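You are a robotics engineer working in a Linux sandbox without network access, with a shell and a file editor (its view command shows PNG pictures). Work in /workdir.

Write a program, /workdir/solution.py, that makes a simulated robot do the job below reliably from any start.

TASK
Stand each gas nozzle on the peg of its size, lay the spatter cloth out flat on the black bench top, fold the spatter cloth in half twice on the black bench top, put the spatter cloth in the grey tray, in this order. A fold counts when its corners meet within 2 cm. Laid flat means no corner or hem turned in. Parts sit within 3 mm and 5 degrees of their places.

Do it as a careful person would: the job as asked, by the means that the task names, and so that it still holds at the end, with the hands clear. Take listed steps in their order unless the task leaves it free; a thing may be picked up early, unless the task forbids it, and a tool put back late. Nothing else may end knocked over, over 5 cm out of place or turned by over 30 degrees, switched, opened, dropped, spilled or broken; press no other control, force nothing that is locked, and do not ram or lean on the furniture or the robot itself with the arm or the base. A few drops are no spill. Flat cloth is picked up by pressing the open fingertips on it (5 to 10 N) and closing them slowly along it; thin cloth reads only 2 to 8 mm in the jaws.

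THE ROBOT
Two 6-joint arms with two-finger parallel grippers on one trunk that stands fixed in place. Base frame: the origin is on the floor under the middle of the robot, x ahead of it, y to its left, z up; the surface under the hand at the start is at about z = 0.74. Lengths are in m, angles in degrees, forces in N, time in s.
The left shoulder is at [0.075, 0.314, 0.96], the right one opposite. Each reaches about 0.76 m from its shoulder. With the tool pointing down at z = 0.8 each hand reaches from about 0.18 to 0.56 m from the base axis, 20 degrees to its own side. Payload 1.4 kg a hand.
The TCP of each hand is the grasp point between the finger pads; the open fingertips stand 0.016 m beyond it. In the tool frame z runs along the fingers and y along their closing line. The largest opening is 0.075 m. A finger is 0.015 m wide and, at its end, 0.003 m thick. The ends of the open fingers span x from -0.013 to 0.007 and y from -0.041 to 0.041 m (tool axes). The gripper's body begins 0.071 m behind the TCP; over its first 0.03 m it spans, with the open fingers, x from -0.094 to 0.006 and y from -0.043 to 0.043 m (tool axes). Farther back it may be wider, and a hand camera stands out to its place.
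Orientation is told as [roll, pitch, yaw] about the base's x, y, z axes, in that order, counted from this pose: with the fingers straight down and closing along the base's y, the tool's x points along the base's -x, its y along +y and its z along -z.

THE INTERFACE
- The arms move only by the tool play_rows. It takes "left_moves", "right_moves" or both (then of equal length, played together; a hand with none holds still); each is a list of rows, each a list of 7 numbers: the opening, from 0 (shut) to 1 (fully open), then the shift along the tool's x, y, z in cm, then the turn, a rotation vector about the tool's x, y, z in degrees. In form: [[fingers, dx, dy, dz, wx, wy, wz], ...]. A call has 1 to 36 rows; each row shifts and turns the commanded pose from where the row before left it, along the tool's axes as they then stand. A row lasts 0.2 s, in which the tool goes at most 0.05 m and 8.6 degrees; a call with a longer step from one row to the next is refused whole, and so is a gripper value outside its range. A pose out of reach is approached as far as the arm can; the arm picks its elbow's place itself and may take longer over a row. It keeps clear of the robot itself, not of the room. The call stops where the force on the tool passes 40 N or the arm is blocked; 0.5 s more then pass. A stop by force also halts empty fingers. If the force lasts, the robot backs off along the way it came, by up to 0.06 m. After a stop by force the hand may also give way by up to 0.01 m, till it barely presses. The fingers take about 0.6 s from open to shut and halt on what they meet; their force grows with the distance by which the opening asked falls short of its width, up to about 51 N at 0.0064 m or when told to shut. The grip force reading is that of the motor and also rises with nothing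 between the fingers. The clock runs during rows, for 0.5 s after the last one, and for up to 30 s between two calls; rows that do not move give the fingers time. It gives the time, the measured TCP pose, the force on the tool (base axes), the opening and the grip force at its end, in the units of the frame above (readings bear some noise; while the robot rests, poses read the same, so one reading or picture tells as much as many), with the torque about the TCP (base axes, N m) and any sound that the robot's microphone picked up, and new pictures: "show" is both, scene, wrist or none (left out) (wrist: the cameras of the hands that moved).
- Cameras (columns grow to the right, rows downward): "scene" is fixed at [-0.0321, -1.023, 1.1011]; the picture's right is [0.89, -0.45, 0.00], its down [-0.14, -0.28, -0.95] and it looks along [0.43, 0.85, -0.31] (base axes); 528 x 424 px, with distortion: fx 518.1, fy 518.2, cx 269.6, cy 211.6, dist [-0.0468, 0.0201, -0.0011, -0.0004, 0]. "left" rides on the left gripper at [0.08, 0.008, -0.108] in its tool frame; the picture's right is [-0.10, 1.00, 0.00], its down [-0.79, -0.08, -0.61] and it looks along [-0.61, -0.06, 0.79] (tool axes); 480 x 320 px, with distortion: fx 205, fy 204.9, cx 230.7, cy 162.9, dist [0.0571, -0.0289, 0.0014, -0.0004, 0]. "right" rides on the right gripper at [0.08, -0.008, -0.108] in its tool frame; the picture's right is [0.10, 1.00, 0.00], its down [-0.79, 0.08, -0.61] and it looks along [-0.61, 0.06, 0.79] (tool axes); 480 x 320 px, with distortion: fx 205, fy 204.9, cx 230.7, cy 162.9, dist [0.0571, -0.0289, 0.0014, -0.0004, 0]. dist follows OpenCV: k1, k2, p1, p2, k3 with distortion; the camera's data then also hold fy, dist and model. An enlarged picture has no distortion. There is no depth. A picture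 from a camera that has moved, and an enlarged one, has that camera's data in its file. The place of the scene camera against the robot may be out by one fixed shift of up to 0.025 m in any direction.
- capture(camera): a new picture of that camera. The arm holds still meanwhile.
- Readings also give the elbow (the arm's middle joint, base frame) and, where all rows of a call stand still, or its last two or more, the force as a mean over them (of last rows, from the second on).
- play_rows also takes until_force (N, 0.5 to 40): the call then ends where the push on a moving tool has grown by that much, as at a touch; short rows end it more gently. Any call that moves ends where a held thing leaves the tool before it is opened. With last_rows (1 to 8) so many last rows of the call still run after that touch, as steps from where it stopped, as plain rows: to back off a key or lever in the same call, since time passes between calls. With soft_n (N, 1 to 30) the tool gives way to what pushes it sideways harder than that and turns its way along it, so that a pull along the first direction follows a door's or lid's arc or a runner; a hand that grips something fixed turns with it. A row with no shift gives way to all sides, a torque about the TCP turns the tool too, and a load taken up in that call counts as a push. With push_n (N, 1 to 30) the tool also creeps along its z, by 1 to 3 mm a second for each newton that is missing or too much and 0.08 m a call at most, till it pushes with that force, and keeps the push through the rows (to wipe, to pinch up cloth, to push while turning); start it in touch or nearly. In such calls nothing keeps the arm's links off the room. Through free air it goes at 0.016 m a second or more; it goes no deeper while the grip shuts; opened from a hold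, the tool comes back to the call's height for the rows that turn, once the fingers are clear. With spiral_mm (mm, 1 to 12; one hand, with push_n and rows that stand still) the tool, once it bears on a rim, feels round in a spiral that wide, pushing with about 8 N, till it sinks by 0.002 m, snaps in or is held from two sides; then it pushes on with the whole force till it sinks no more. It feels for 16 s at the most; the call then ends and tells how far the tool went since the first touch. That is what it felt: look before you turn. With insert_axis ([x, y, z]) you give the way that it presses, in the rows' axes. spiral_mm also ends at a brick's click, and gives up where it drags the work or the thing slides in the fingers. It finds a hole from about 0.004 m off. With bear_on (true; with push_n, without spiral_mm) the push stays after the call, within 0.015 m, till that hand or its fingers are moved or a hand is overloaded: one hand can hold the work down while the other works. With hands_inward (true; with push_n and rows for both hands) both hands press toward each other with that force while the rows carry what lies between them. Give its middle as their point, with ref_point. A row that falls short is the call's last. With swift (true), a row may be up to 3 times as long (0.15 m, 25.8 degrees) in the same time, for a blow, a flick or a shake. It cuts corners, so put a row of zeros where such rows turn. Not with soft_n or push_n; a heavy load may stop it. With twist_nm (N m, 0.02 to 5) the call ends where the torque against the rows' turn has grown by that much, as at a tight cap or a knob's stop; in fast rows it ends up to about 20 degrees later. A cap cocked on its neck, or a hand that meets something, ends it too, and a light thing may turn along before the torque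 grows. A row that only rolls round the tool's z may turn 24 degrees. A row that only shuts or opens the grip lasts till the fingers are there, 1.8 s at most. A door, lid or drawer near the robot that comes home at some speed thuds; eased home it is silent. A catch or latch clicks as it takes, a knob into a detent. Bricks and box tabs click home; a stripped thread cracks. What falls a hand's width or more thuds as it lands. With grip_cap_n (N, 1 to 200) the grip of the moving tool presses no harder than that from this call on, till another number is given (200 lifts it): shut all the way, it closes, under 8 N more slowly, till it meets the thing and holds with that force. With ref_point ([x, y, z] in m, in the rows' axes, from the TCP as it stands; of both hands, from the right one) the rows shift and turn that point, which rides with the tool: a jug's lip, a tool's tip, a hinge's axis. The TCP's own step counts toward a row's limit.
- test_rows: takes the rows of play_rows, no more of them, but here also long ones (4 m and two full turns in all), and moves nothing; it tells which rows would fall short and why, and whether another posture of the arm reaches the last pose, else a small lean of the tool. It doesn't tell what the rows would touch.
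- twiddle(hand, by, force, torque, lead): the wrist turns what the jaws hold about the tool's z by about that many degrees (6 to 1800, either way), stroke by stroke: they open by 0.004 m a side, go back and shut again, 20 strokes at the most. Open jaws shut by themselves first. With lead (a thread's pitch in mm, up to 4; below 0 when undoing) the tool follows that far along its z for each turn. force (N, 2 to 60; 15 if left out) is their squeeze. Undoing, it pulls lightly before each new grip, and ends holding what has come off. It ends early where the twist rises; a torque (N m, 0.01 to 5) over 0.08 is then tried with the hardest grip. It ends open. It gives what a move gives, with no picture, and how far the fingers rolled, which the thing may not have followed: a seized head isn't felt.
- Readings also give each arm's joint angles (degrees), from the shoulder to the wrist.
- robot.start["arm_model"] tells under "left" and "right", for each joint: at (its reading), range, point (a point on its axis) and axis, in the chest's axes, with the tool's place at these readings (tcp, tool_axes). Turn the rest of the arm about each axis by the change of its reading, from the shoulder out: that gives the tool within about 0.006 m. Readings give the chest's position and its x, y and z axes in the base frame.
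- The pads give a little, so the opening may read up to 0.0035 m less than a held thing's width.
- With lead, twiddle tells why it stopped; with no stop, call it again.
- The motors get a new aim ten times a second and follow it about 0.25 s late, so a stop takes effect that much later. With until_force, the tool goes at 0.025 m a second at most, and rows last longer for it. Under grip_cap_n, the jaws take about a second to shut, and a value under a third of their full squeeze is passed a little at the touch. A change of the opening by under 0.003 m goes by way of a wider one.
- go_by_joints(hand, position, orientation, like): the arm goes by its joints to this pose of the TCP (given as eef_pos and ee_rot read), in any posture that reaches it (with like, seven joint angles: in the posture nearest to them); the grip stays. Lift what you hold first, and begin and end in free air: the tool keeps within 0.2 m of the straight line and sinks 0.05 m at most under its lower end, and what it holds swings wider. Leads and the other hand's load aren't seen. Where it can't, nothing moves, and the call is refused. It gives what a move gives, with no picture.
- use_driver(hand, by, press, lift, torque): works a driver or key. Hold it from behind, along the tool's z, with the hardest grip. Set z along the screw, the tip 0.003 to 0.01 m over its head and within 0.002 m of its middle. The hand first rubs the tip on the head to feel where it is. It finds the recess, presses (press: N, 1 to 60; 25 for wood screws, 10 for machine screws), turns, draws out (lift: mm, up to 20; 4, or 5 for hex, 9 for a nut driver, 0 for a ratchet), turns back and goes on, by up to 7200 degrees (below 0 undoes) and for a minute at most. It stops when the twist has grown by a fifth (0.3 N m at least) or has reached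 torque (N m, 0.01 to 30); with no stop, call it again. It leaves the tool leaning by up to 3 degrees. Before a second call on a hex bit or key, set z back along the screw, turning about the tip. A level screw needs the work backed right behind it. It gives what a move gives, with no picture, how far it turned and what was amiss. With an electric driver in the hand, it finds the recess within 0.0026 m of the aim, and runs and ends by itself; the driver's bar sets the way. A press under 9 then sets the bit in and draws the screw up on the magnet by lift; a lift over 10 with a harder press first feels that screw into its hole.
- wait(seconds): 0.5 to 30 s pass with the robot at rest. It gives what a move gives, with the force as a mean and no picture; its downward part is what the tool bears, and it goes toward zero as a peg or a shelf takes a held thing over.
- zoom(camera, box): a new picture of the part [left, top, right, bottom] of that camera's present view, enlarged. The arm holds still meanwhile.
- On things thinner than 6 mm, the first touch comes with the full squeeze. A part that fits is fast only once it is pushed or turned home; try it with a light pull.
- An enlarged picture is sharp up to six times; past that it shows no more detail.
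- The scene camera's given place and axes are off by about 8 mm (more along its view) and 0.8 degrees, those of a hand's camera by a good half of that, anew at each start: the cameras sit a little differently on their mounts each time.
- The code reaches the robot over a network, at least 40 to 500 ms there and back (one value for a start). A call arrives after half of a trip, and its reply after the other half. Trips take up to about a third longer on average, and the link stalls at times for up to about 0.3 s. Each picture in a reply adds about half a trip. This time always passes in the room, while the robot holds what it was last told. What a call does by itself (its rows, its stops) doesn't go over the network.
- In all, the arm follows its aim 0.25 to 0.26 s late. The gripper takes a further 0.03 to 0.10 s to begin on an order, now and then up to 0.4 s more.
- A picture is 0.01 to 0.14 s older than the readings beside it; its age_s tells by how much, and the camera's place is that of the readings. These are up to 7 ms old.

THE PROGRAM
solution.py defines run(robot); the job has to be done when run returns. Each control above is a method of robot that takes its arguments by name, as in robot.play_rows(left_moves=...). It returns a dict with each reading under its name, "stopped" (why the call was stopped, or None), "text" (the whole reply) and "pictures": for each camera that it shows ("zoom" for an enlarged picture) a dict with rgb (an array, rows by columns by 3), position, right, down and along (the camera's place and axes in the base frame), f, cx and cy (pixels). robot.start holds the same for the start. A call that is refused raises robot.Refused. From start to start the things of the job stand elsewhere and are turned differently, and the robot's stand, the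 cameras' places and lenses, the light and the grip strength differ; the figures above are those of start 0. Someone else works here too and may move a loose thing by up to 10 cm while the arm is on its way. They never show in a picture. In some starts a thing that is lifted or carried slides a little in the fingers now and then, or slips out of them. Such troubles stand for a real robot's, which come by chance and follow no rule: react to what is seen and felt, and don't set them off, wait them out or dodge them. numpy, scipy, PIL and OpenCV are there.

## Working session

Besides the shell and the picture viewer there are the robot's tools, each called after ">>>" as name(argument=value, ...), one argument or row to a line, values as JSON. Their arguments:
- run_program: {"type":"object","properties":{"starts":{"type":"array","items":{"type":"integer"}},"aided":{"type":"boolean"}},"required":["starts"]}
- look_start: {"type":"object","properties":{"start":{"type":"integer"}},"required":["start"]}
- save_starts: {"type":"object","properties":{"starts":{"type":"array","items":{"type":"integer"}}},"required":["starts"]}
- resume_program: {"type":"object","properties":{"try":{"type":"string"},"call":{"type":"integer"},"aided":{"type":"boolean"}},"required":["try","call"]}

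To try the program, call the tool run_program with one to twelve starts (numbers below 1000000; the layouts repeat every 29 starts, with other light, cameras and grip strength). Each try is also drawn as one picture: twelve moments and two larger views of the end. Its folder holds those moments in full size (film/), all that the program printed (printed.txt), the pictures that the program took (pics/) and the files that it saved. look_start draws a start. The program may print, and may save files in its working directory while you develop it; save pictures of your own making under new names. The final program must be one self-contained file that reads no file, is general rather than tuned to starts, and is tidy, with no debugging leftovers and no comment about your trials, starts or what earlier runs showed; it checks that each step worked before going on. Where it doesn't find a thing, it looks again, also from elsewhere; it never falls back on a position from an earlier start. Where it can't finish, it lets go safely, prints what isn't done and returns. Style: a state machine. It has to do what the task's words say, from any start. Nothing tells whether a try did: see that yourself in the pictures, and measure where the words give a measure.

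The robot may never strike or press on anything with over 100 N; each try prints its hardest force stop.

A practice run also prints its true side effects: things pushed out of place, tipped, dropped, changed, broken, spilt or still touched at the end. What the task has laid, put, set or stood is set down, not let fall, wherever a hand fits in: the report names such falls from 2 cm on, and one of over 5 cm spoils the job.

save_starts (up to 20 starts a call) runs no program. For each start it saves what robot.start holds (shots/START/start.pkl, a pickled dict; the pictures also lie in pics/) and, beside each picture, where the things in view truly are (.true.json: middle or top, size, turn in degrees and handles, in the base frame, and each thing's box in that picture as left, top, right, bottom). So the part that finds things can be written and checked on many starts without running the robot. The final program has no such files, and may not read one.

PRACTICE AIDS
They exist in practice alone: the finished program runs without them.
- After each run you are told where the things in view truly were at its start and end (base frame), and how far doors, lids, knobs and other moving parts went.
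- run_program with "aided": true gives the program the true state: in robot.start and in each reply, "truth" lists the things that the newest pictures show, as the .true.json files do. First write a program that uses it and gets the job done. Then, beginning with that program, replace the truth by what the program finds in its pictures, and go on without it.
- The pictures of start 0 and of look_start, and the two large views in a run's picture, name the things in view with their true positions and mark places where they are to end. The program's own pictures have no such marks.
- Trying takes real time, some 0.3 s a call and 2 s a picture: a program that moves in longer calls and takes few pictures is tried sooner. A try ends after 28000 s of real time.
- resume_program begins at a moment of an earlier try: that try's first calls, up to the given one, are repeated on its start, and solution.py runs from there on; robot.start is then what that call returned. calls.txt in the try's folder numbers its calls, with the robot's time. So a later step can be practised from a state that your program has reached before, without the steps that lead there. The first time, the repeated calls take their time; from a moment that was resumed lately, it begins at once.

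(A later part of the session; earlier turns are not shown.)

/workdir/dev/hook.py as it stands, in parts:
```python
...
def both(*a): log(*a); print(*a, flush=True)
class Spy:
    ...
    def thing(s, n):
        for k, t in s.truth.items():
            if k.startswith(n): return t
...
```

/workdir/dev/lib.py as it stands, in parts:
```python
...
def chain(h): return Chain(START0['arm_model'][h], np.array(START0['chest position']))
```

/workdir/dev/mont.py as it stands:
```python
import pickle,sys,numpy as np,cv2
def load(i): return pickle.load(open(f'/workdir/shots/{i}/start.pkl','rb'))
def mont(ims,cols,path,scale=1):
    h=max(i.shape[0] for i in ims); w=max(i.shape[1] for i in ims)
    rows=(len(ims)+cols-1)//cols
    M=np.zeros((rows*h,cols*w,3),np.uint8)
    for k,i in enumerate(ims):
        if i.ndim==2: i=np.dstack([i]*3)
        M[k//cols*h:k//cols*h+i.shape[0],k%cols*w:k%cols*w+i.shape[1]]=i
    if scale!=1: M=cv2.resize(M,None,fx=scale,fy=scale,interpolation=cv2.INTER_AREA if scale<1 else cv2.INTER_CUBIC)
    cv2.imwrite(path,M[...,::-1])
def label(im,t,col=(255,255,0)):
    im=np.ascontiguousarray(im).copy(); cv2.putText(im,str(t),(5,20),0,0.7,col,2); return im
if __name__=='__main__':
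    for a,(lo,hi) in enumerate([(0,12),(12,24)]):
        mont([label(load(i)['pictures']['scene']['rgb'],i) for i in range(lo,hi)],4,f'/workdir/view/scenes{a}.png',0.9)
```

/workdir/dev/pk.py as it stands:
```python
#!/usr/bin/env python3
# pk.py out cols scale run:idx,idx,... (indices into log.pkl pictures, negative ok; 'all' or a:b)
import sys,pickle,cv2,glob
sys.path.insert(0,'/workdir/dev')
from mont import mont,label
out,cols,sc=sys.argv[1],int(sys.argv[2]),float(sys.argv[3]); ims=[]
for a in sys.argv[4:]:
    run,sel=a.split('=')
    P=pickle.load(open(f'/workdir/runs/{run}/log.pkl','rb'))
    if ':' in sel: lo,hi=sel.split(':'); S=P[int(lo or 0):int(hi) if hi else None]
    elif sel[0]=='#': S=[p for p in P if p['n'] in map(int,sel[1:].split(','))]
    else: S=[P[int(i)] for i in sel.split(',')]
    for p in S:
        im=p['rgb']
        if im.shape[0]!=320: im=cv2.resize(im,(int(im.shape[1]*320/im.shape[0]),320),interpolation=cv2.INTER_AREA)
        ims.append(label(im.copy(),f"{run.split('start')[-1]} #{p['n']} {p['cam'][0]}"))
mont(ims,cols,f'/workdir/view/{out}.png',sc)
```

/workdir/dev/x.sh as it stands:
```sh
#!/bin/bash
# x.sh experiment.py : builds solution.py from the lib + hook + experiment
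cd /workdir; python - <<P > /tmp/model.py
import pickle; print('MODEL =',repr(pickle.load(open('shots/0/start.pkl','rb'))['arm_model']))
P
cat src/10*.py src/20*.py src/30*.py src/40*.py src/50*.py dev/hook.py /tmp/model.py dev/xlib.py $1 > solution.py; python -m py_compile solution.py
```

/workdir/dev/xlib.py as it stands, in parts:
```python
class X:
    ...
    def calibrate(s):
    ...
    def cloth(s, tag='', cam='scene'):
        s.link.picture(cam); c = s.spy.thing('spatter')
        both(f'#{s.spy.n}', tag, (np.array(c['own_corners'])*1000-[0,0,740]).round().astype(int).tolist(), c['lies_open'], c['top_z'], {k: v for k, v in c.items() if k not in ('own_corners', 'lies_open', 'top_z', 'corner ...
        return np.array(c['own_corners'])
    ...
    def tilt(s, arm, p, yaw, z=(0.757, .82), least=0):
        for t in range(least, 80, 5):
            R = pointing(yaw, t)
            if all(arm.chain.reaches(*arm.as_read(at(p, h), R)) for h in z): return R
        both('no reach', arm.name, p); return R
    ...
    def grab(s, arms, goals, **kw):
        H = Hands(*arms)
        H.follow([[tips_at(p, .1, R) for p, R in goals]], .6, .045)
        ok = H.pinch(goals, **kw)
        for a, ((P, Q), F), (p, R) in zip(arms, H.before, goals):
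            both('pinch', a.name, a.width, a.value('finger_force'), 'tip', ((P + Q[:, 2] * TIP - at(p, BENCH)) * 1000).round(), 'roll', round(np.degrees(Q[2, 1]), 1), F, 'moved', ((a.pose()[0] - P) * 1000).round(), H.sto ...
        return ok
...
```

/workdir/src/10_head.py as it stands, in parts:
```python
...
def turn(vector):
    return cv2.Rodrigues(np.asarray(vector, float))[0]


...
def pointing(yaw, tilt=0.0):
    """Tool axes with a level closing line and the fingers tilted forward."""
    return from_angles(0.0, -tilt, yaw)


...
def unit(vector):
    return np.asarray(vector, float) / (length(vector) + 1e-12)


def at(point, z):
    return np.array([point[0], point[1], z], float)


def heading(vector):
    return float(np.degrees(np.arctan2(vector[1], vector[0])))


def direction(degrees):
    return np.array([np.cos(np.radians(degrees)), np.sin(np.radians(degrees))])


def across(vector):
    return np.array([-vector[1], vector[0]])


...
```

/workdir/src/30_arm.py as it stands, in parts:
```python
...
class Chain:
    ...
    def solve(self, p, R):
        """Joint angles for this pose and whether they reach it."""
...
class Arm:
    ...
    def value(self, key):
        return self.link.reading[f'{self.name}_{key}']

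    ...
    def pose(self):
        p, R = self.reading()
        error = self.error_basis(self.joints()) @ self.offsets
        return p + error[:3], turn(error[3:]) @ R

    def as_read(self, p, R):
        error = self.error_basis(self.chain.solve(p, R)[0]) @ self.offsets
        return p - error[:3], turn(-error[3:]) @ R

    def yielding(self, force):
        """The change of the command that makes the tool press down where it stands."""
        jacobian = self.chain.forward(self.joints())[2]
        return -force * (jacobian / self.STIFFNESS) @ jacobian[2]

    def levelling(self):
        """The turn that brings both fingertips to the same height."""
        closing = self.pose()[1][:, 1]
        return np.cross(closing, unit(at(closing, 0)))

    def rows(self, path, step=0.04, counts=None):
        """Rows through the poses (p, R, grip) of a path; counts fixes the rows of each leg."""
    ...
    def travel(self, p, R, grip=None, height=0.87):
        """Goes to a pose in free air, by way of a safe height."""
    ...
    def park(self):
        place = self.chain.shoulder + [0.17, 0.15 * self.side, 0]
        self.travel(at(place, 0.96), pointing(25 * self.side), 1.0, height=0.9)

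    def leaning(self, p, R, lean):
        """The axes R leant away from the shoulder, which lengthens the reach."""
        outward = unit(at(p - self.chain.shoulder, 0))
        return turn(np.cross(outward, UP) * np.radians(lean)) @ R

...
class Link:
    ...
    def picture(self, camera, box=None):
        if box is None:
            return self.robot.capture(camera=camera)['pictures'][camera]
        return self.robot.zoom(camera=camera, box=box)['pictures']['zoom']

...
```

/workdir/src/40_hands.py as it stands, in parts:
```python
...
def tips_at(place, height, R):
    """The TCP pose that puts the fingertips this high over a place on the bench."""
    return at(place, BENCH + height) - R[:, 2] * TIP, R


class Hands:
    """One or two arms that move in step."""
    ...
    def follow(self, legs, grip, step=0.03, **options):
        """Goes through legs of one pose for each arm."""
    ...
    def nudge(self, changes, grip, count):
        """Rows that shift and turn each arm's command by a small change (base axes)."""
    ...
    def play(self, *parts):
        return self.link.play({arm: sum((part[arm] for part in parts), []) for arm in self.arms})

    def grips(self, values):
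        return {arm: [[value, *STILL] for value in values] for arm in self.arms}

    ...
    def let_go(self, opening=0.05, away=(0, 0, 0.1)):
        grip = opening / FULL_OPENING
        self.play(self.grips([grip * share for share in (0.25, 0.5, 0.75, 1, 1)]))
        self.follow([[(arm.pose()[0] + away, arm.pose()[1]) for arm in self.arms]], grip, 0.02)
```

View /workdir/view/a.png

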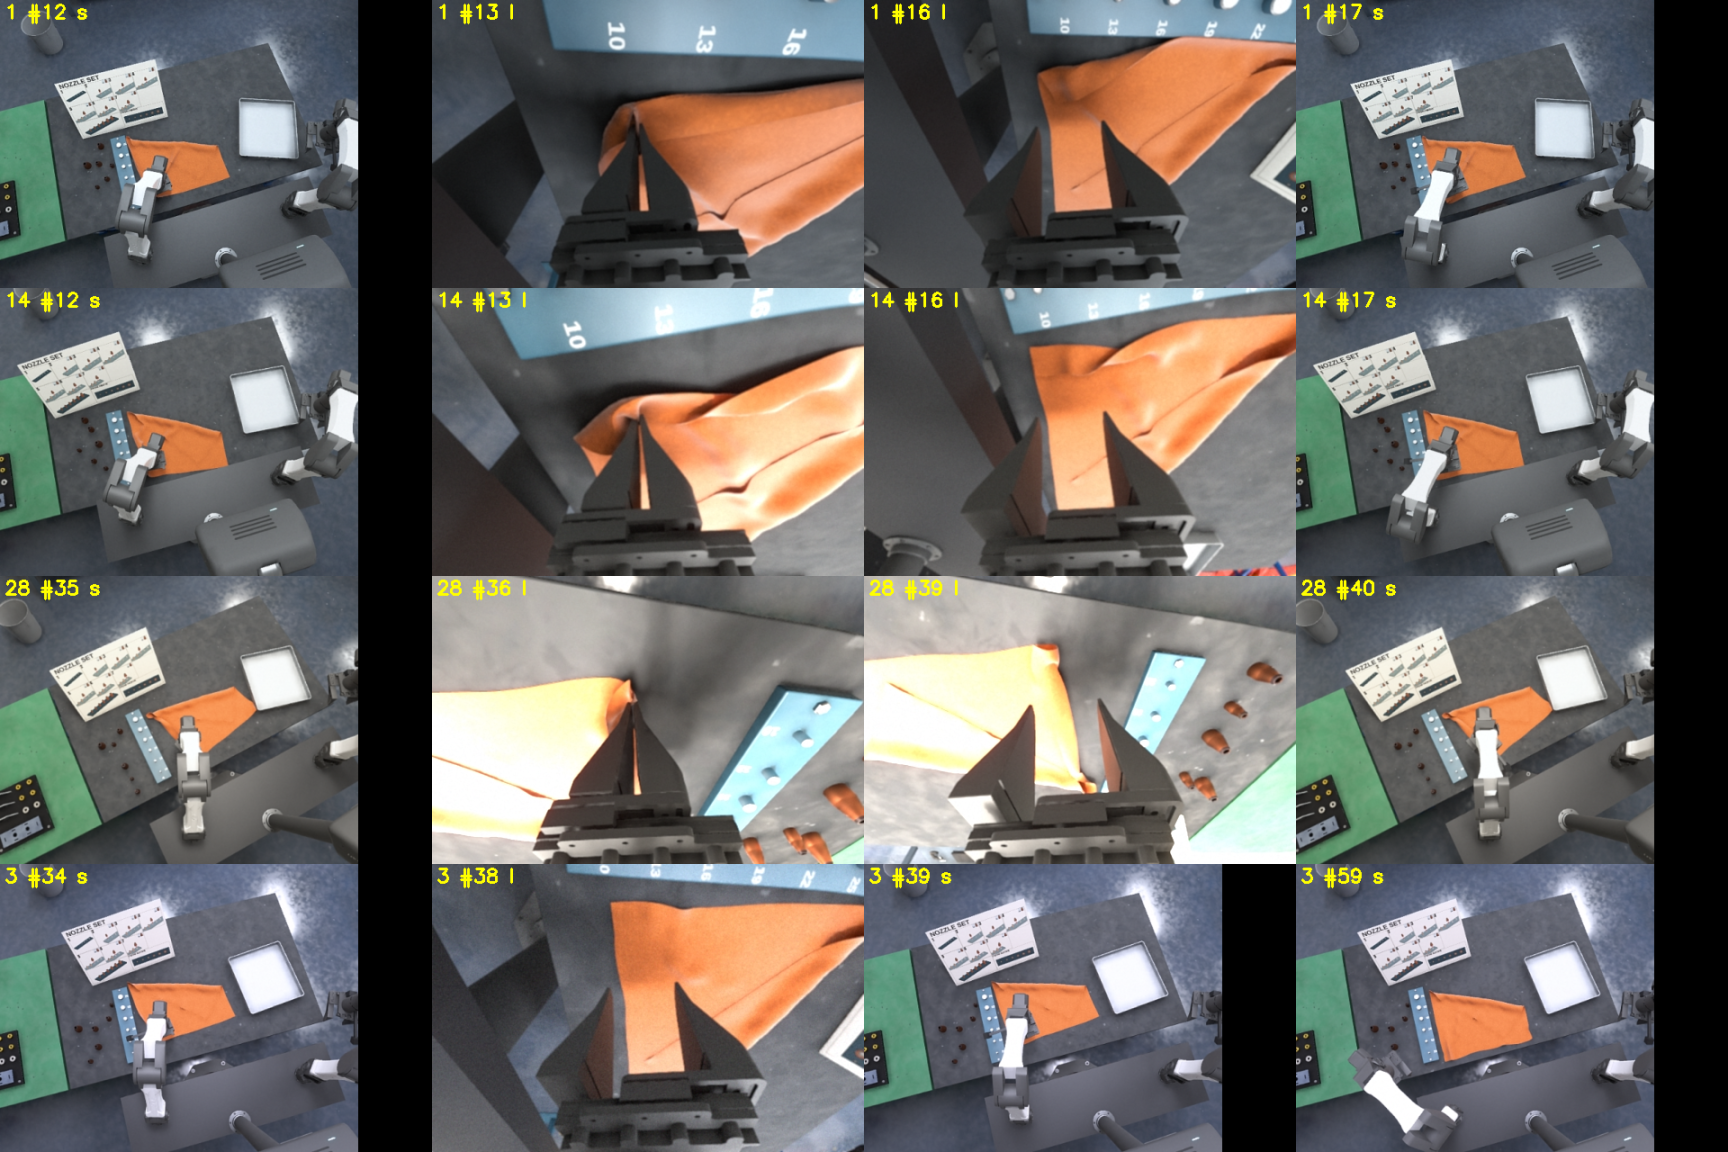

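```bash
cd /workdir
cat >> dev/xlib.py <<'E'
def reach(x, arm, place, h, yaw, toward=None):
    for lean in range(0, 90, 5):
        R = arm.leaning(at(place, 0), pointing(yaw), lean) if toward is None else turn([0, -np.radians(lean), 0]) @ pointing(yaw)
        p = tips_at(place, h, R)[0]
        j, ok = arm.chain.solve(*arm.as_read(p, R))
        if ok and j[2] > np.radians(42) and np.minimum(j - arm.chain.low, arm.chain.high - j).min() > .07: return p, R
    both('no reach', place, h, yaw); return p, R
def regrab(x, arms, goals, **kw):
    todo = list(zip(arms, goals))
    for k in range(3):
        x.grab([a for a, g in todo], [g for a, g in todo], **dict(kw, force=8 + k, opening=.045 + .004 * k))
        todo = [(a, g) for a, g in todo if a.width < .0012]
        if not todo: return True
        Hands(*[a for a, g in todo]).let_go(away=(0, 0, .04))
    return False
def fwd(yaw, t): return turn([0, -np.radians(t), 0]) @ pointing(yaw)
E
cat > dev/x8.py <<'E'
def pass1(x, lyaw):
    L, R = x.L, x.R; H = Hands(L, R)
    c = x.cloth('start')[:, :2]
    bx, by = x.spy.thing('black')['top'][:2]
    u = unit(c[3] - c[0]); v = across(u)
    p, yaw = c[0] + u * .032 + v * .012, heading(-v)
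    RL = x.tilt(L, p, yaw)
    if not regrab(x, [L], [(p, RL)], top=.004): return
    h = heading(c[3] - c[1]) + 38.5; ey = direction(h); ex = -across(ey)
    q = c[1] + ey * .32 + ex * .08
    L.play(L.rows([(at(p, .80), RL, 0), (*reach(x, L, q, .12, (yaw + lyaw) / 2), 0)], .02))
    p = c[1] + ey * .036 + ex * .016
    if not regrab(x, [R], [(p, x.tilt(R, p, h - 90))]): return
    y0 = by + .015; xn = max(.25, bx - .30)
    def pair(xx, hh, wl): return (tips_at([xx + .03, y0 + wl], hh, pointing(lyaw)), tips_at([xx + .016, y0 - .165], hh, pointing(0)))
    H.follow([pair(xn + .08, .14, .19), pair(xn + .02, .05, .195), pair(xn, .02, .195)], 0, .02); x.cloth('p1 down')
    Hands(L).let_go(); Hands(R).let_go()
    return x.cloth('p1')[:, :2]
def pass2(x, c, sgn):
    L, R = x.L, x.R; H = Hands(L, R)
    bx, by = x.spy.thing('black')['top'][:2]
    ey = unit(c[0] - c[1]); ex = -across(ey); yaw = heading(ex)
    pl, pr = c[0] - ey * .016 + ex * .032, c[1] + ey * .016 + ex * .032
    if not regrab(x, [L, R], [(pl, x.tilt(L, pl, yaw - 90 * sgn)), (pr, x.tilt(R, pr, yaw + 90 * sgn))]): return
    y0 = by + .017; xn = max(.21, bx - .32); w = .202
    def pair(xx, hh, t): return (tips_at([xx, y0 + w], hh, fwd(-90 * sgn, t)), tips_at([xx, y0 - w], hh, fwd(90 * sgn, t)))
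    H.follow([pair(xn + .09, .10, 10), pair(xn + .17, .25, 35), pair(xn + .26, .36, 65), pair(xn + .36, .36, 80)], 0); x.cloth('up')
    H.follow([pair(xn + .36, .29, 72), pair(xn + .26, .19, 45), pair(xn + .16, .09, 15), pair(xn + .09, .03, 0), pair(xn + .045, .008, 0)], 0, .02); x.cloth('down')
    x.link.picture('left'); x.link.picture('right')
    H.let_go(); L.park(); R.park()
    return x.cloth('p2')[:, :2]
def go(x):
    x.calibrate(); x.R.park()
    c = pass1(x, {1: 0, 14: -90, 3: 0, 24: -90, 21: 60, 28: 60}[x.k])
    if c is not None: pass2(x, c, 1)
E
dev/x.sh dev/x8.py
```

```text
(no output)
```

>>> run_program(
  starts=[1,14,3,24,21,28],
  aided=true,
)

```text
start 1: the program ran to its end; ended at 106 s after 43 calls; force stops 0; side effects: none; picture: runs/021_start1/film.png
truly, at the start (base frame, m): ten millimetre gas nozzle middle [0.388, 0.447, 0.756], turned -37.0 degrees; thirteen millimetre gas nozzle middle [0.467, 0.362, 0.758], turned -84.0 degrees; sixteen millimetre gas nozzle middle [0.412, 0.398, 0.759], turned -49.0 degrees; nineteen millimetre gas nozzle middle [0.491, 0.42, 0.761], turned -2.0 degrees; twenty-two millimetre gas nozzle middle [0.573, 0.395, 0.762], turned 152.0 degrees; twenty-five millimetre gas nozzle middle [0.499, 0.472, 0.763], turned 113.0 degrees; spatter cloth middle [0.43, 0.041, 0.745], its own corners [[0.397, 0.009, 0.744], [0.306, -0.185, 0.741], [0.324, -0.053, 0.742], [0.591, 0.266, 0.765]], 51% lying open; black bench top top [0.55, 0.02, 0.74], turned -90.0 degrees; grey tray top [0.436, -0.385, 0.744], turned -109.0 degrees
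truly, at the end (base frame, m): ten millimetre gas nozzle middle [0.388, 0.447, 0.756], turned -37.0 degrees; thirteen millimetre gas nozzle middle [0.467, 0.362, 0.758], turned -84.0 degrees; sixteen millimetre gas nozzle middle [0.412, 0.398, 0.759], turned -49.0 degrees; nineteen millimetre gas nozzle middle [0.491, 0.42, 0.761], turned -2.0 degrees; twenty-two millimetre gas nozzle middle [0.573, 0.395, 0.762], turned 152.0 degrees; twenty-five millimetre gas nozzle middle [0.499, 0.472, 0.763], turned 113.0 degrees; spatter cloth middle [0.428, 0.02, 0.741], its own corners [[0.266, 0.255, 0.741], [0.245, -0.171, 0.742], [0.589, -0.206, 0.741], [0.604, 0.232, 0.741]], 98% lying open; black bench top top [0.55, 0.02, 0.74], turned -90.0 degrees; grey tray top [0.436, -0.385, 0.744], turned -109.0 degrees; grey tray middle [0.436, -0.385, 0.757], turned -109.0 degrees
#4 start [[397, 9, 4], [306, -185, 1], [324, -53, 2], [591, 266, 25]] 0.51 0.768 {}
pinch left 0.0025 21.6 tip [-1.  0.  2.] roll 0.0 [1.0, -0.6, 9.7] moved [0. 0. 1.] None
pinch right 0.0022 51.9 tip [-2. -1. -0.] roll -0.4 [-0.5, 0.0, 7.6] moved [-0. -0.  1.] stopped in row 9 (ri
#20 p1 down [[300, 220, 9], [257, -128, 4], [282, -40, 27], [537, 272, 24]] 0.58 0.78 {}
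#25 p1 [[195, 251, 1], [248, -170, 1], [273, -45, 3], [537, 272, 24]] 0.7 0.768 {}
pinch left 0.0022 18.5 tip [-1. -2.  0.] roll -0.0 [-0.2, 0.8, 9.9] moved [ 2. -0.  0.] None
pinch right 0.0025 18.1 tip [-1.  1.  1.] roll 0.3 [1.0, 0.4, 9.1] moved [-2. -3.  1.] None
#34 up [[581, 255, 354], [575, -152, 329], [552, -196, 82], [601, 225, 53]] 0.15 1.104 {}
#36 down [[284, 256, 5], [263, -155, 10], [589, -206, 1], [604, 232, 1]] 0.95 0.77 {}
#43 p2 [[266, 255, 1], [245, -171, 2], [589, -206, 1], [604, 232, 1]] 0.98 0.752 {}
real 259

start 14: the program ran to its end; ended at 160 s after 62 calls; force stops 0; side effects: none; picture: runs/021_start14/film.png
truly, at the start (base frame, m): ten millimetre gas nozzle middle [0.405, 0.496, 0.756], turned 58.0 degrees; thirteen millimetre gas nozzle middle [0.295, 0.395, 0.758], turned -3.0 degrees; sixteen millimetre gas nozzle middle [0.34, 0.44, 0.759], turned -85.0 degrees; nineteen millimetre gas nozzle middle [0.488, 0.425, 0.761], turned 105.0 degrees; twenty-two millimetre gas nozzle middle [0.538, 0.446, 0.762], turned 90.0 degrees; twenty-five millimetre gas nozzle middle [0.411, 0.404, 0.763], turned 34.0 degrees; spatter cloth middle [0.346, 0.026, 0.745], its own corners [[0.308, 0.0, 0.744], [0.187, -0.177, 0.741], [0.226, -0.05, 0.742], [0.541, 0.222, 0.765]], 52% lying open; black bench top top [0.5, 0.02, 0.74], turned -90.0 degrees; grey tray top [0.422, -0.388, 0.744], turned -93.0 degrees; wide bush middle [0.345, 0.84, 0.757], turned -90.0 degrees; corner boss middle [0.4, 0.84, 0.757], turned -90.0 degrees; wide bush middle [0.345, 0.89, 0.757], turned -90.0 degrees
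truly, at the end (base frame, m): ten millimetre gas nozzle middle [0.405, 0.496, 0.756], turned 58.0 degrees; thirteen millimetre gas nozzle middle [0.295, 0.395, 0.758], turned -3.0 degrees; sixteen millimetre gas nozzle middle [0.34, 0.44, 0.759], turned -85.0 degrees; nineteen millimetre gas nozzle middle [0.488, 0.425, 0.761], turned 105.0 degrees; twenty-two millimetre gas nozzle middle [0.538, 0.446, 0.762], turned 90.0 degrees; twenty-five millimetre gas nozzle middle [0.411, 0.404, 0.763], turned 34.0 degrees; spatter cloth middle [0.399, 0.036, 0.742], its own corners [[0.225, 0.242, 0.746], [0.313, -0.173, 0.741], [0.565, -0.185, 0.741], [0.564, 0.254, 0.741]], 89% lying open; black bench top top [0.5, 0.02, 0.74], turned -90.0 degrees; grey tray top [0.422, -0.388, 0.744], turned -93.0 degrees; grey tray middle [0.422, -0.388, 0.757], turned -93.0 degrees
#4 start [[308, 0, 4], [187, -177, 1], [226, -50, 2], [541, 222, 25]] 0.52 0.768 {}
pinch left 0.0019 51.5 tip [-2.  1.  0.] roll -0.1 [-0.1, 0.6, 6.5] moved [-1.  1.  2.] None
pinch right 0.0 39.4 tip [-1. -2.  3.] roll 0.1 [1.4, 0.3, 6.3] moved [-1.  1. -0.] None
pinch right 0.0 38.7 tip [-1. -2.  2.] roll -0.4 [0.9, 1.2, 9.4] moved [-2. -1.  0.] None
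pinch right 0.0022 51.0 tip [ 0. -1.  2.] roll -0.4 [0.3, 1.9, 10.0] moved [-2.  1.  1.] None
#40 p1 down [[301, 205, 4], [266, -134, 12], [485, -28, 1], [522, 252, 25]] 0.51 0.79 {}
#45 p1 [[176, 249, 1], [251, -160, 1], [488, -28, 1], [515, 256, 25]] 0.67 0.781 {}
pinch left 0.0025 24.2 tip [ 2. -3.  1.] roll 0.2 [1.2, 0.0, 6.8] moved [1. 2. 1.] None
pinch right 0.0024 41.6 tip [-0.  1. -1.] roll -0.1 [-0.7, -0.6, 6.6] moved [ 1. -1.  1.] None
#53 up [[582, 251, 316], [577, -180, 324], [590, -193, 92], [598, 243, 85]] 0.14 1.102 {}
#55 down [[249, 248, 1], [313, -174, 1], [565, -185, 1], [564, 254, 1]] 0.87 0.764 {}
#62 p2 [[225, 242, 6], [313, -173, 1], [565, -185, 1], [564, 254, 1]] 0.89 0.759 {}
real 415

start 3: the program ran to its end; ended at 124 s after 52 calls; force stops 0; side effects: none; picture: runs/021_start3/film.png
truly, at the start (base frame, m): ten millimetre gas nozzle middle [0.576, 0.411, 0.756], turned 22.0 degrees; thirteen millimetre gas nozzle middle [0.347, 0.555, 0.758], turned 43.0 degrees; sixteen millimetre gas nozzle middle [0.516, 0.437, 0.759], turned 3.0 degrees; nineteen millimetre gas nozzle middle [0.486, 0.507, 0.761], turned 97.0 degrees; twenty-two millimetre gas nozzle middle [0.401, 0.509, 0.762], turned -118.0 degrees; twenty-five millimetre gas nozzle middle [0.506, 0.582, 0.763], turned 49.0 degrees; spatter cloth middle [0.509, 0.082, 0.745], its own corners [[0.477, 0.049, 0.744], [0.394, -0.148, 0.741], [0.406, -0.016, 0.742], [0.662, 0.312, 0.765]], 51% lying open; black bench top top [0.6, 0.07, 0.74], turned -90.0 degrees; grey tray top [0.519, -0.32, 0.744], turned -85.0 degrees
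truly, at the end (base frame, m): ten millimetre gas nozzle middle [0.576, 0.411, 0.756], turned 22.0 degrees; sixteen millimetre gas nozzle middle [0.516, 0.437, 0.759], turned 3.0 degrees; nineteen millimetre gas nozzle middle [0.486, 0.507, 0.761], turned 97.0 degrees; twenty-two millimetre gas nozzle middle [0.401, 0.509, 0.762], turned -118.0 degrees; twenty-five millimetre gas nozzle middle [0.506, 0.582, 0.763], turned 49.0 degrees; spatter cloth middle [0.471, 0.089, 0.742], its own corners [[0.3, 0.31, 0.741], [0.309, -0.101, 0.741], [0.61, -0.122, 0.741], [0.633, 0.312, 0.741]], 93% lying open; black bench top top [0.6, 0.07, 0.74], turned -90.0 degrees; grey tray top [0.519, -0.32, 0.744], turned -85.0 degrees; grey tray middle [0.519, -0.32, 0.757], turned -85.0 degrees
#4 start [[477, 49, 4], [394, -148, 1], [406, -16, 2], [662, 312, 25]] 0.51 0.768 {}
pinch left 0.0022 52.0 tip [-2.  0.  0.] roll 0.0 [-2.2, 0.7, 6.5] moved [-1.  0.  2.] None
pinch right 0.0 40.5 tip [-1. -1. -0.] roll -0.4 [-0.8, -0.4, 7.9] moved [ 0. -2.  2.] stopped in row 7 (ri
pinch right 0.0024 16.7 tip [ 1. -1. -0.] roll -0.3 [-1.5, 0.1, 8.6] moved [-0. -0.  1.] None
#28 p1 down [[352, 261, 12], [305, -107, 1], [335, -14, 25], [602, 296, 27]] 0.59 0.778 {}
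#33 p1 [[263, 284, 1], [303, -138, 1], [329, -17, 2], [601, 296, 28]] 0.7 0.769 {}
pinch left 0.0024 40.7 tip [-1. -1. -0.] roll -0.3 [0.3, -0.9, 8.2] moved [1. 1. 1.] stopped in row 9 (le
pinch right 0.0025 39.3 tip [-3. -1. -0.] roll 0.2 [0.4, 1.3, 9.1] moved [ 2. -2.  1.] stopped in row 9 (le
#43 up [[638, 306, 337], [650, -124, 345], [653, -131, 77], [685, 299, 76]] 0.18 1.103 {}
#45 down [[331, 308, 1], [328, -115, 1], [610, -122, 1], [633, 312, 1]] 0.88 0.767 {}
#52 p2 [[300, 310, 1], [309, -101, 1], [610, -122, 1], [633, 312, 1]] 0.93 0.763 {}
real 308

start 24: the program ran to its end; ended at 100 s after 43 calls; force stops 0; side effects: none; picture: runs/021_start24/film.png
truly, at the start (base frame, m): ten millimetre gas nozzle middle [0.445, 0.476, 0.756], turned -54.0 degrees; thirteen millimetre gas nozzle middle [0.465, 0.385, 0.758], turned 42.0 degrees; sixteen millimetre gas nozzle middle [0.304, 0.328, 0.759], turned -142.0 degrees; nineteen millimetre gas nozzle middle [0.616, 0.382, 0.761], turned 107.0 degrees; twenty-two millimetre gas nozzle middle [0.546, 0.419, 0.762], turned 110.0 degrees; twenty-five millimetre gas nozzle middle [0.381, 0.366, 0.763], turned -153.0 degrees; spatter cloth middle [0.501, -0.042, 0.745], its own corners [[0.464, -0.07, 0.744], [0.352, -0.252, 0.741], [0.384, -0.123, 0.742], [0.686, 0.163, 0.765]], 52% lying open; black bench top top [0.6, -0.03, 0.74], turned -90.0 degrees; grey tray top [0.484, -0.429, 0.744], turned -70.0 degrees; grey tray middle [0.484, -0.429, 0.757], turned -70.0 degrees; wide bush middle [0.445, 0.79, 0.757], turned -90.0 degrees
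truly, at the end (base frame, m): ten millimetre gas nozzle middle [0.445, 0.476, 0.756], turned -54.0 degrees; thirteen millimetre gas nozzle middle [0.465, 0.385, 0.758], turned 42.0 degrees; sixteen millimetre gas nozzle middle [0.304, 0.328, 0.759], turned -142.0 degrees; nineteen millimetre gas nozzle middle [0.616, 0.382, 0.761], turned 107.0 degrees; twenty-two millimetre gas nozzle middle [0.546, 0.419, 0.762], turned 110.0 degrees; twenty-five millimetre gas nozzle middle [0.381, 0.366, 0.763], turned -153.0 degrees; spatter cloth middle [0.472, -0.027, 0.743], its own corners [[0.311, 0.189, 0.741], [0.308, -0.217, 0.75], [0.596, -0.247, 0.741], [0.647, 0.185, 0.741]], 89% lying open; black bench top top [0.6, -0.03, 0.74], turned -90.0 degrees; grey tray top [0.484, -0.429, 0.744], turned -70.0 degrees; grey tray middle [0.484, -0.429, 0.757], turned -70.0 degrees; wide bush middle [0.445, 0.79, 0.757], turned -90.0 degrees
#4 start [[464, -70, 4], [352, -252, 1], [384, -123, 2], [686, 163, 25]] 0.52 0.768 {}
pinch left 0.0024 49.4 tip [-4.  2.  2.] roll -0.1 [0.5, 0.5, 8.8] moved [ 1. -2.  2.] None
pinch right 0.0024 50.1 tip [ 0.  0. -2.] roll -0.0 [-0.7, -0.1, 7.7] moved [-1.  0.  1.] None
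#20 p1 down [[343, 159, 22], [303, -176, 6], [339, -84, 31], [631, 190, 25]] 0.6 0.785 {}
#25 p1 [[289, 208, 1], [290, -216, 1], [329, -91, 2], [630, 191, 26]] 0.7 0.768 {}
pinch left 0.0024 50.3 tip [-1. -0. -1.] roll -0.3 [0.3, -2.0, 8.5] moved [1. 0. 1.] None
pinch right 0.0022 50.3 tip [-1.  1. -1.] roll 0.4 [-0.2, -0.2, 8.3] moved [ 2. -0.  1.] None
#34 up [[649, 205, 341], [619, -207, 330], [618, -228, 76], [658, 200, 72]] 0.1 1.108 {}
#36 down [[331, 199, 1], [323, -211, 15], [596, -247, 1], [648, 186, 1]] 0.86 0.764 {}
#43 p2 [[311, 189, 1], [308, -217, 10], [596, -247, 1], [647, 185, 1]] 0.89 0.763 {}
real 240

start 21: the program ran to its end; ended at 131 s after 52 calls; force stops 0; side effects: none; picture: runs/021_start21/film.png
truly, at the start (base frame, m): ten millimetre gas nozzle middle [0.378, 0.471, 0.756], turned 170.0 degrees; thirteen millimetre gas nozzle middle [0.285, 0.463, 0.758], turned 46.0 degrees; sixteen millimetre gas nozzle middle [0.468, 0.596, 0.759], turned -119.0 degrees; nineteen millimetre gas nozzle middle [0.408, 0.623, 0.761], turned 20.0 degrees; twenty-two millimetre gas nozzle middle [0.387, 0.542, 0.762], turned 0.0 degrees; twenty-five millimetre gas nozzle middle [0.571, 0.507, 0.763], turned -29.0 degrees; spatter cloth middle [0.515, 0.141, 0.745], its own corners [[0.477, 0.116, 0.744], [0.351, -0.058, 0.741], [0.393, 0.073, 0.742], [0.729, 0.32, 0.752]], 52% lying open; black bench top top [0.6, 0.12, 0.74], turned -90.0 degrees; grey tray top [0.555, -0.311, 0.744], turned -92.0 degrees
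truly, at the end (base frame, m): ten millimetre gas nozzle middle [0.378, 0.471, 0.756], turned 170.0 degrees; thirteen millimetre gas nozzle middle [0.285, 0.463, 0.758], turned 46.0 degrees; sixteen millimetre gas nozzle middle [0.468, 0.596, 0.759], turned -119.0 degrees; twenty-five millimetre gas nozzle middle [0.571, 0.507, 0.763], turned -29.0 degrees; spatter cloth middle [0.479, 0.127, 0.742], its own corners [[0.333, 0.338, 0.741], [0.297, -0.071, 0.742], [0.643, -0.094, 0.743], [0.651, 0.344, 0.741]], 93% lying open; black bench top top [0.6, 0.12, 0.74], turned -90.0 degrees; grey tray top [0.555, -0.311, 0.744], turned -92.0 degrees; grey tray middle [0.555, -0.311, 0.757], turned -92.0 degrees
#4 start [[477, 116, 4], [351, -58, 1], [393, 73, 2], [729, 320, 12]] 0.52 0.768 {}
pinch left 0.0025 19.4 tip [-1. -1. -1.] roll -0.2 [1.7, -1.0, 7.9] moved [-3.  1.  3.] None
pinch right 0.0 44.8 tip [-2. -2.  4.] roll 0.5 [0.8, 1.6, 9.4] moved [-0.  1.  1.] None
pinch right 0.0027 9.3 tip [1. 0. 4.] roll -0.3 [-0.2, -0.6, 10.2] moved [-1.  0.  1.] None
#29 p1 down [[351, 340, 11], [305, -55, 1], [328, 52, 3], [615, 353, 8]] 0.6 0.783 {}
#34 p1 [[263, 341, 1], [298, -76, 1], [328, 52, 2], [616, 352, 8]] 0.71 0.768 {}
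pinch left 0.0023 59.1 tip [-1. -2. -0.] roll 0.1 [0.5, 0.2, 8.2] moved [-1.  1.  1.] None
pinch right 0.0023 58.7 tip [-1.  1.  3.] roll 0.0 [-0.2, -1.0, 8.6] moved [-1. -1.  1.] None
#43 up [[655, 354, 335], [646, -80, 348], [639, -92, 81], [672, 336, 66]] 0.15 1.106 {}
#45 down [[346, 344, 1], [326, -75, 1], [643, -94, 3], [651, 344, 1]] 0.9 0.763 {}
#52 p2 [[333, 338, 1], [297, -71, 2], [643, -94, 3], [651, 344, 1]] 0.93 0.766 {}
real 315

start 28: the program ran to its end; ended at 116 s after 50 calls; force stops 0; side effects: none; picture: runs/021_start28/film.png
truly, at the start (base frame, m): ten millimetre gas nozzle middle [0.365, 0.436, 0.756], turned 17.0 degrees; thirteen millimetre gas nozzle middle [0.541, 0.446, 0.758], turned 177.0 degrees; sixteen millimetre gas nozzle middle [0.304, 0.436, 0.759], turned -139.0 degrees; nineteen millimetre gas nozzle middle [0.586, 0.397, 0.761], turned -110.0 degrees; twenty-two millimetre gas nozzle middle [0.429, 0.44, 0.762], turned -164.0 degrees; twenty-five millimetre gas nozzle middle [0.559, 0.498, 0.763], turned 62.0 degrees; spatter cloth middle [0.492, 0.013, 0.745], its own corners [[0.466, -0.02, 0.744], [0.397, -0.228, 0.745], [0.397, -0.09, 0.742], [0.623, 0.258, 0.764]], 52% lying open; black bench top top [0.6, 0.02, 0.74], turned -90.0 degrees; grey tray top [0.488, -0.378, 0.744], turned -104.0 degrees; wide bush middle [0.445, 0.84, 0.757], turned -90.0 degrees
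truly, at the end (base frame, m): ten millimetre gas nozzle middle [0.365, 0.436, 0.756], turned 17.0 degrees; thirteen millimetre gas nozzle middle [0.541, 0.446, 0.758], turned 177.0 degrees; sixteen millimetre gas nozzle middle [0.304, 0.436, 0.759], turned -139.0 degrees; nineteen millimetre gas nozzle middle [0.586, 0.397, 0.761], turned -110.0 degrees; twenty-two millimetre gas nozzle middle [0.429, 0.44, 0.762], turned -164.0 degrees; twenty-five millimetre gas nozzle middle [0.559, 0.498, 0.763], turned 62.0 degrees; spatter cloth middle [0.468, 0.018, 0.746], its own corners [[0.338, 0.254, 0.741], [0.427, -0.156, 0.746], [0.599, -0.206, 0.741], [0.636, 0.214, 0.741]], 73% lying open; black bench top top [0.6, 0.02, 0.74], turned -90.0 degrees; grey tray top [0.495, -0.331, 0.745], turned -116.0 degrees; grey tray middle [0.495, -0.331, 0.758], turned -116.0 degrees
#4 start [[466, -20, 4], [397, -228, 5], [397, -90, 2], [623, 258, 24]] 0.52 0.767 {}
pinch left 0.0026 13.4 tip [-1.  1. -0.] roll -0.1 [-0.3, 0.4, 8.1] moved [ 0. -0.  1.] None
pinch right 0.0 39.0 tip [ 1.  0. -2.] roll 0.1 [-0.3, 0.5, 8.3] moved [-1. -3.  0.] None
pinch right 0.0021 50.1 tip [ 0.  0. -3.] roll -0.4 [0.7, -0.9, 7.8] moved [-1. -1.  2.] None
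#28 p1 down [[355, 231, 12], [345, -152, 5], [325, -64, 20], [605, 231, 24]] 0.54 0.785 {}
#33 p1 [[264, 236, 1], [343, -164, 5], [319, -66, 3], [605, 231, 24]] 0.65 0.778 {}
pinch left 0.0026 17.1 tip [-1. -2. -1.] roll -0.0 [-0.7, -0.6, 7.5] moved [0. 1. 1.] None
pinch right 0.0034 15.6 tip [ 0.  2. -0.] roll 0.3 [-1.4, -0.1, 8.8] moved [ 5. -1.  2.] None
#41 up [[629, 256, 349], [630, -166, 242], [666, -216, 108], [680, 220, 79]] 0.16 1.101 {}
#43 down [[338, 255, 2], [428, -157, 5], [600, -208, 1], [636, 215, 1]] 0.72 0.784 {}
#50 p2 [[338, 254, 1], [427, -156, 6], [599, -206, 1], [636, 214, 1]] 0.73 0.784 {}
real 330
```

```bash
cd /workdir; python dev/pk.py a 4 0.95 021_start1=-5,-3,-2,-1 021_start14=-5,-3,-2,-1 021_start3=-5,-3,-2,-1 021_start24=-5,-3,-2,-1 021_start28=-6,-3,-2,-1
```

```text
(no output)
```

View /workdir/view/a.png

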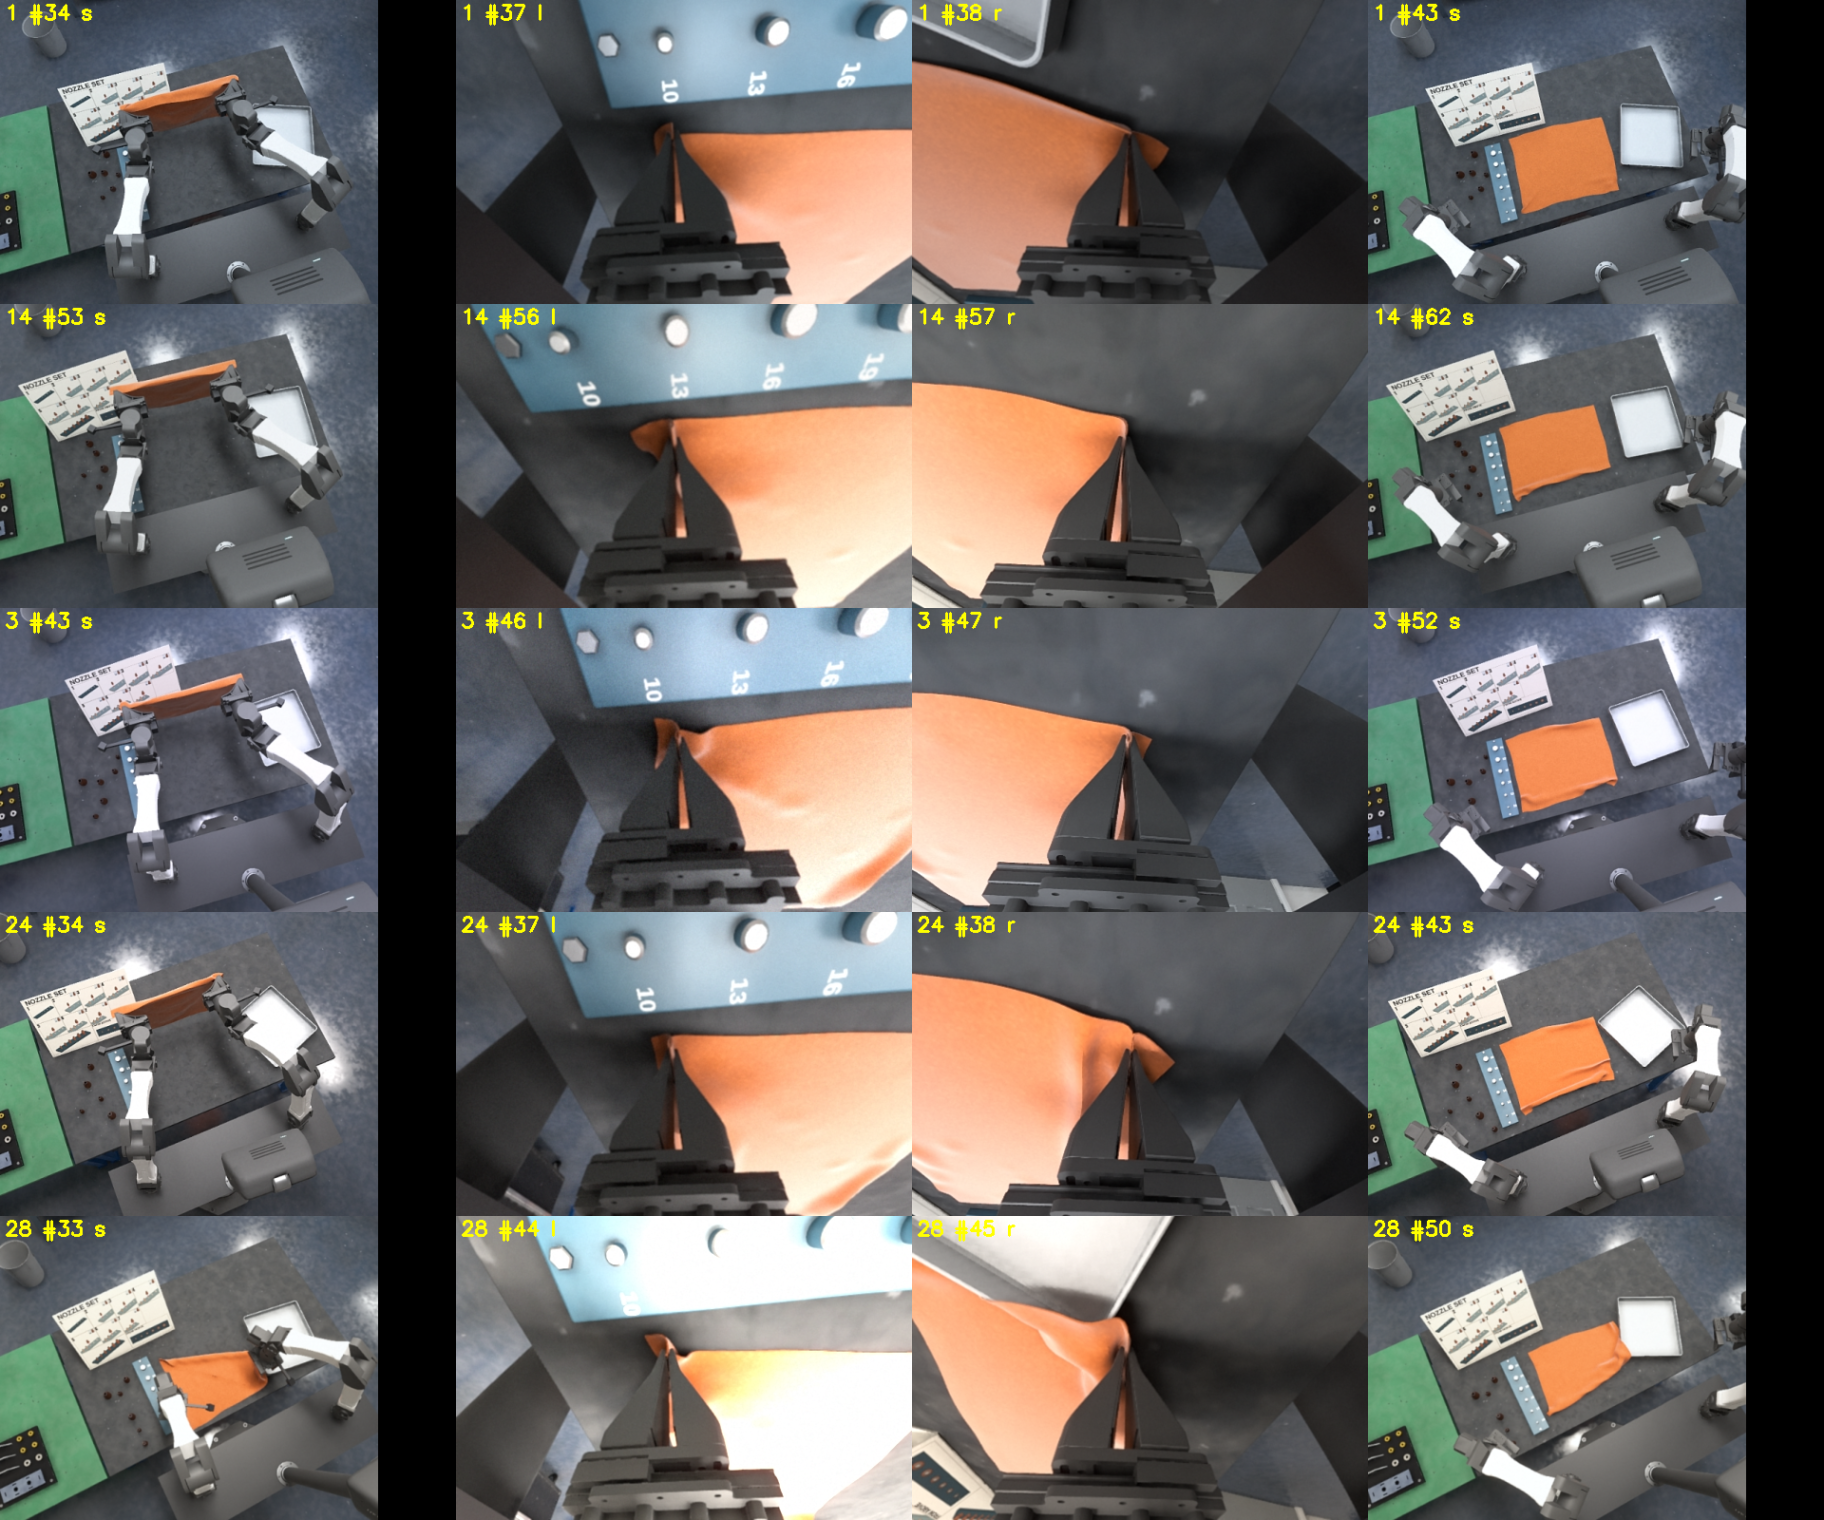

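```bash
cd /workdir; cat > dev/x9.py <<'E'
def sweep(x, arm, p, yaw, tilt=0):
    H = Hands(arm); R = pointing(yaw, tilt); g = .05 / .075
    arm.travel(*tips_at(p, .08, R), g)
    for h, st in ((.04, .03), (.014, .015), (.014, .015)): H.follow([[tips_at(p, h, R)]], g, st)
    gap = np.r_[tips_at(p, .002, R)[0] - arm.pose()[0], arm.levelling()]
    ax = at(direction(yaw), 0)
    def st(): return f"{np.degrees(arm.pose()[1][2,1]):.1f}/{np.dot(arm.value('moment'), ax):.2f}"
    out = ['air', st()]
    H.play(H.nudge([gap], g, 4), H.nudge([arm.yielding(8)], g, 6), H.grips([g] * 2))
    out += ['F', str(arm.value('ft_force')[2]), st(), '|']
    for d in [1] * 4 + [-1] * 8 + [1] * 4:
        H.play(H.nudge([np.r_[0, 0, 0, ax * np.radians(d)]], g, 1)); out.append(st())
    both(arm.name, p, yaw, tilt, ' '.join(out))
    H.follow([[tips_at(p, .1, R)]], g)
def go(x):
    x.calibrate(); x.L.park()
    by = x.spy.thing('black')['top'][1]
    sweep(x, x.R, [.3, by - .17], 0); sweep(x, x.R, [.3, by - .17], 90); sweep(x, x.R, [.6, by - .17], 0, 30); x.R.park()
    sweep(x, x.L, [.3, by + .2], 0); sweep(x, x.L, [.3, by + .2], -90)
E
dev/x.sh dev/x9.py
```

```text
(no output)
```

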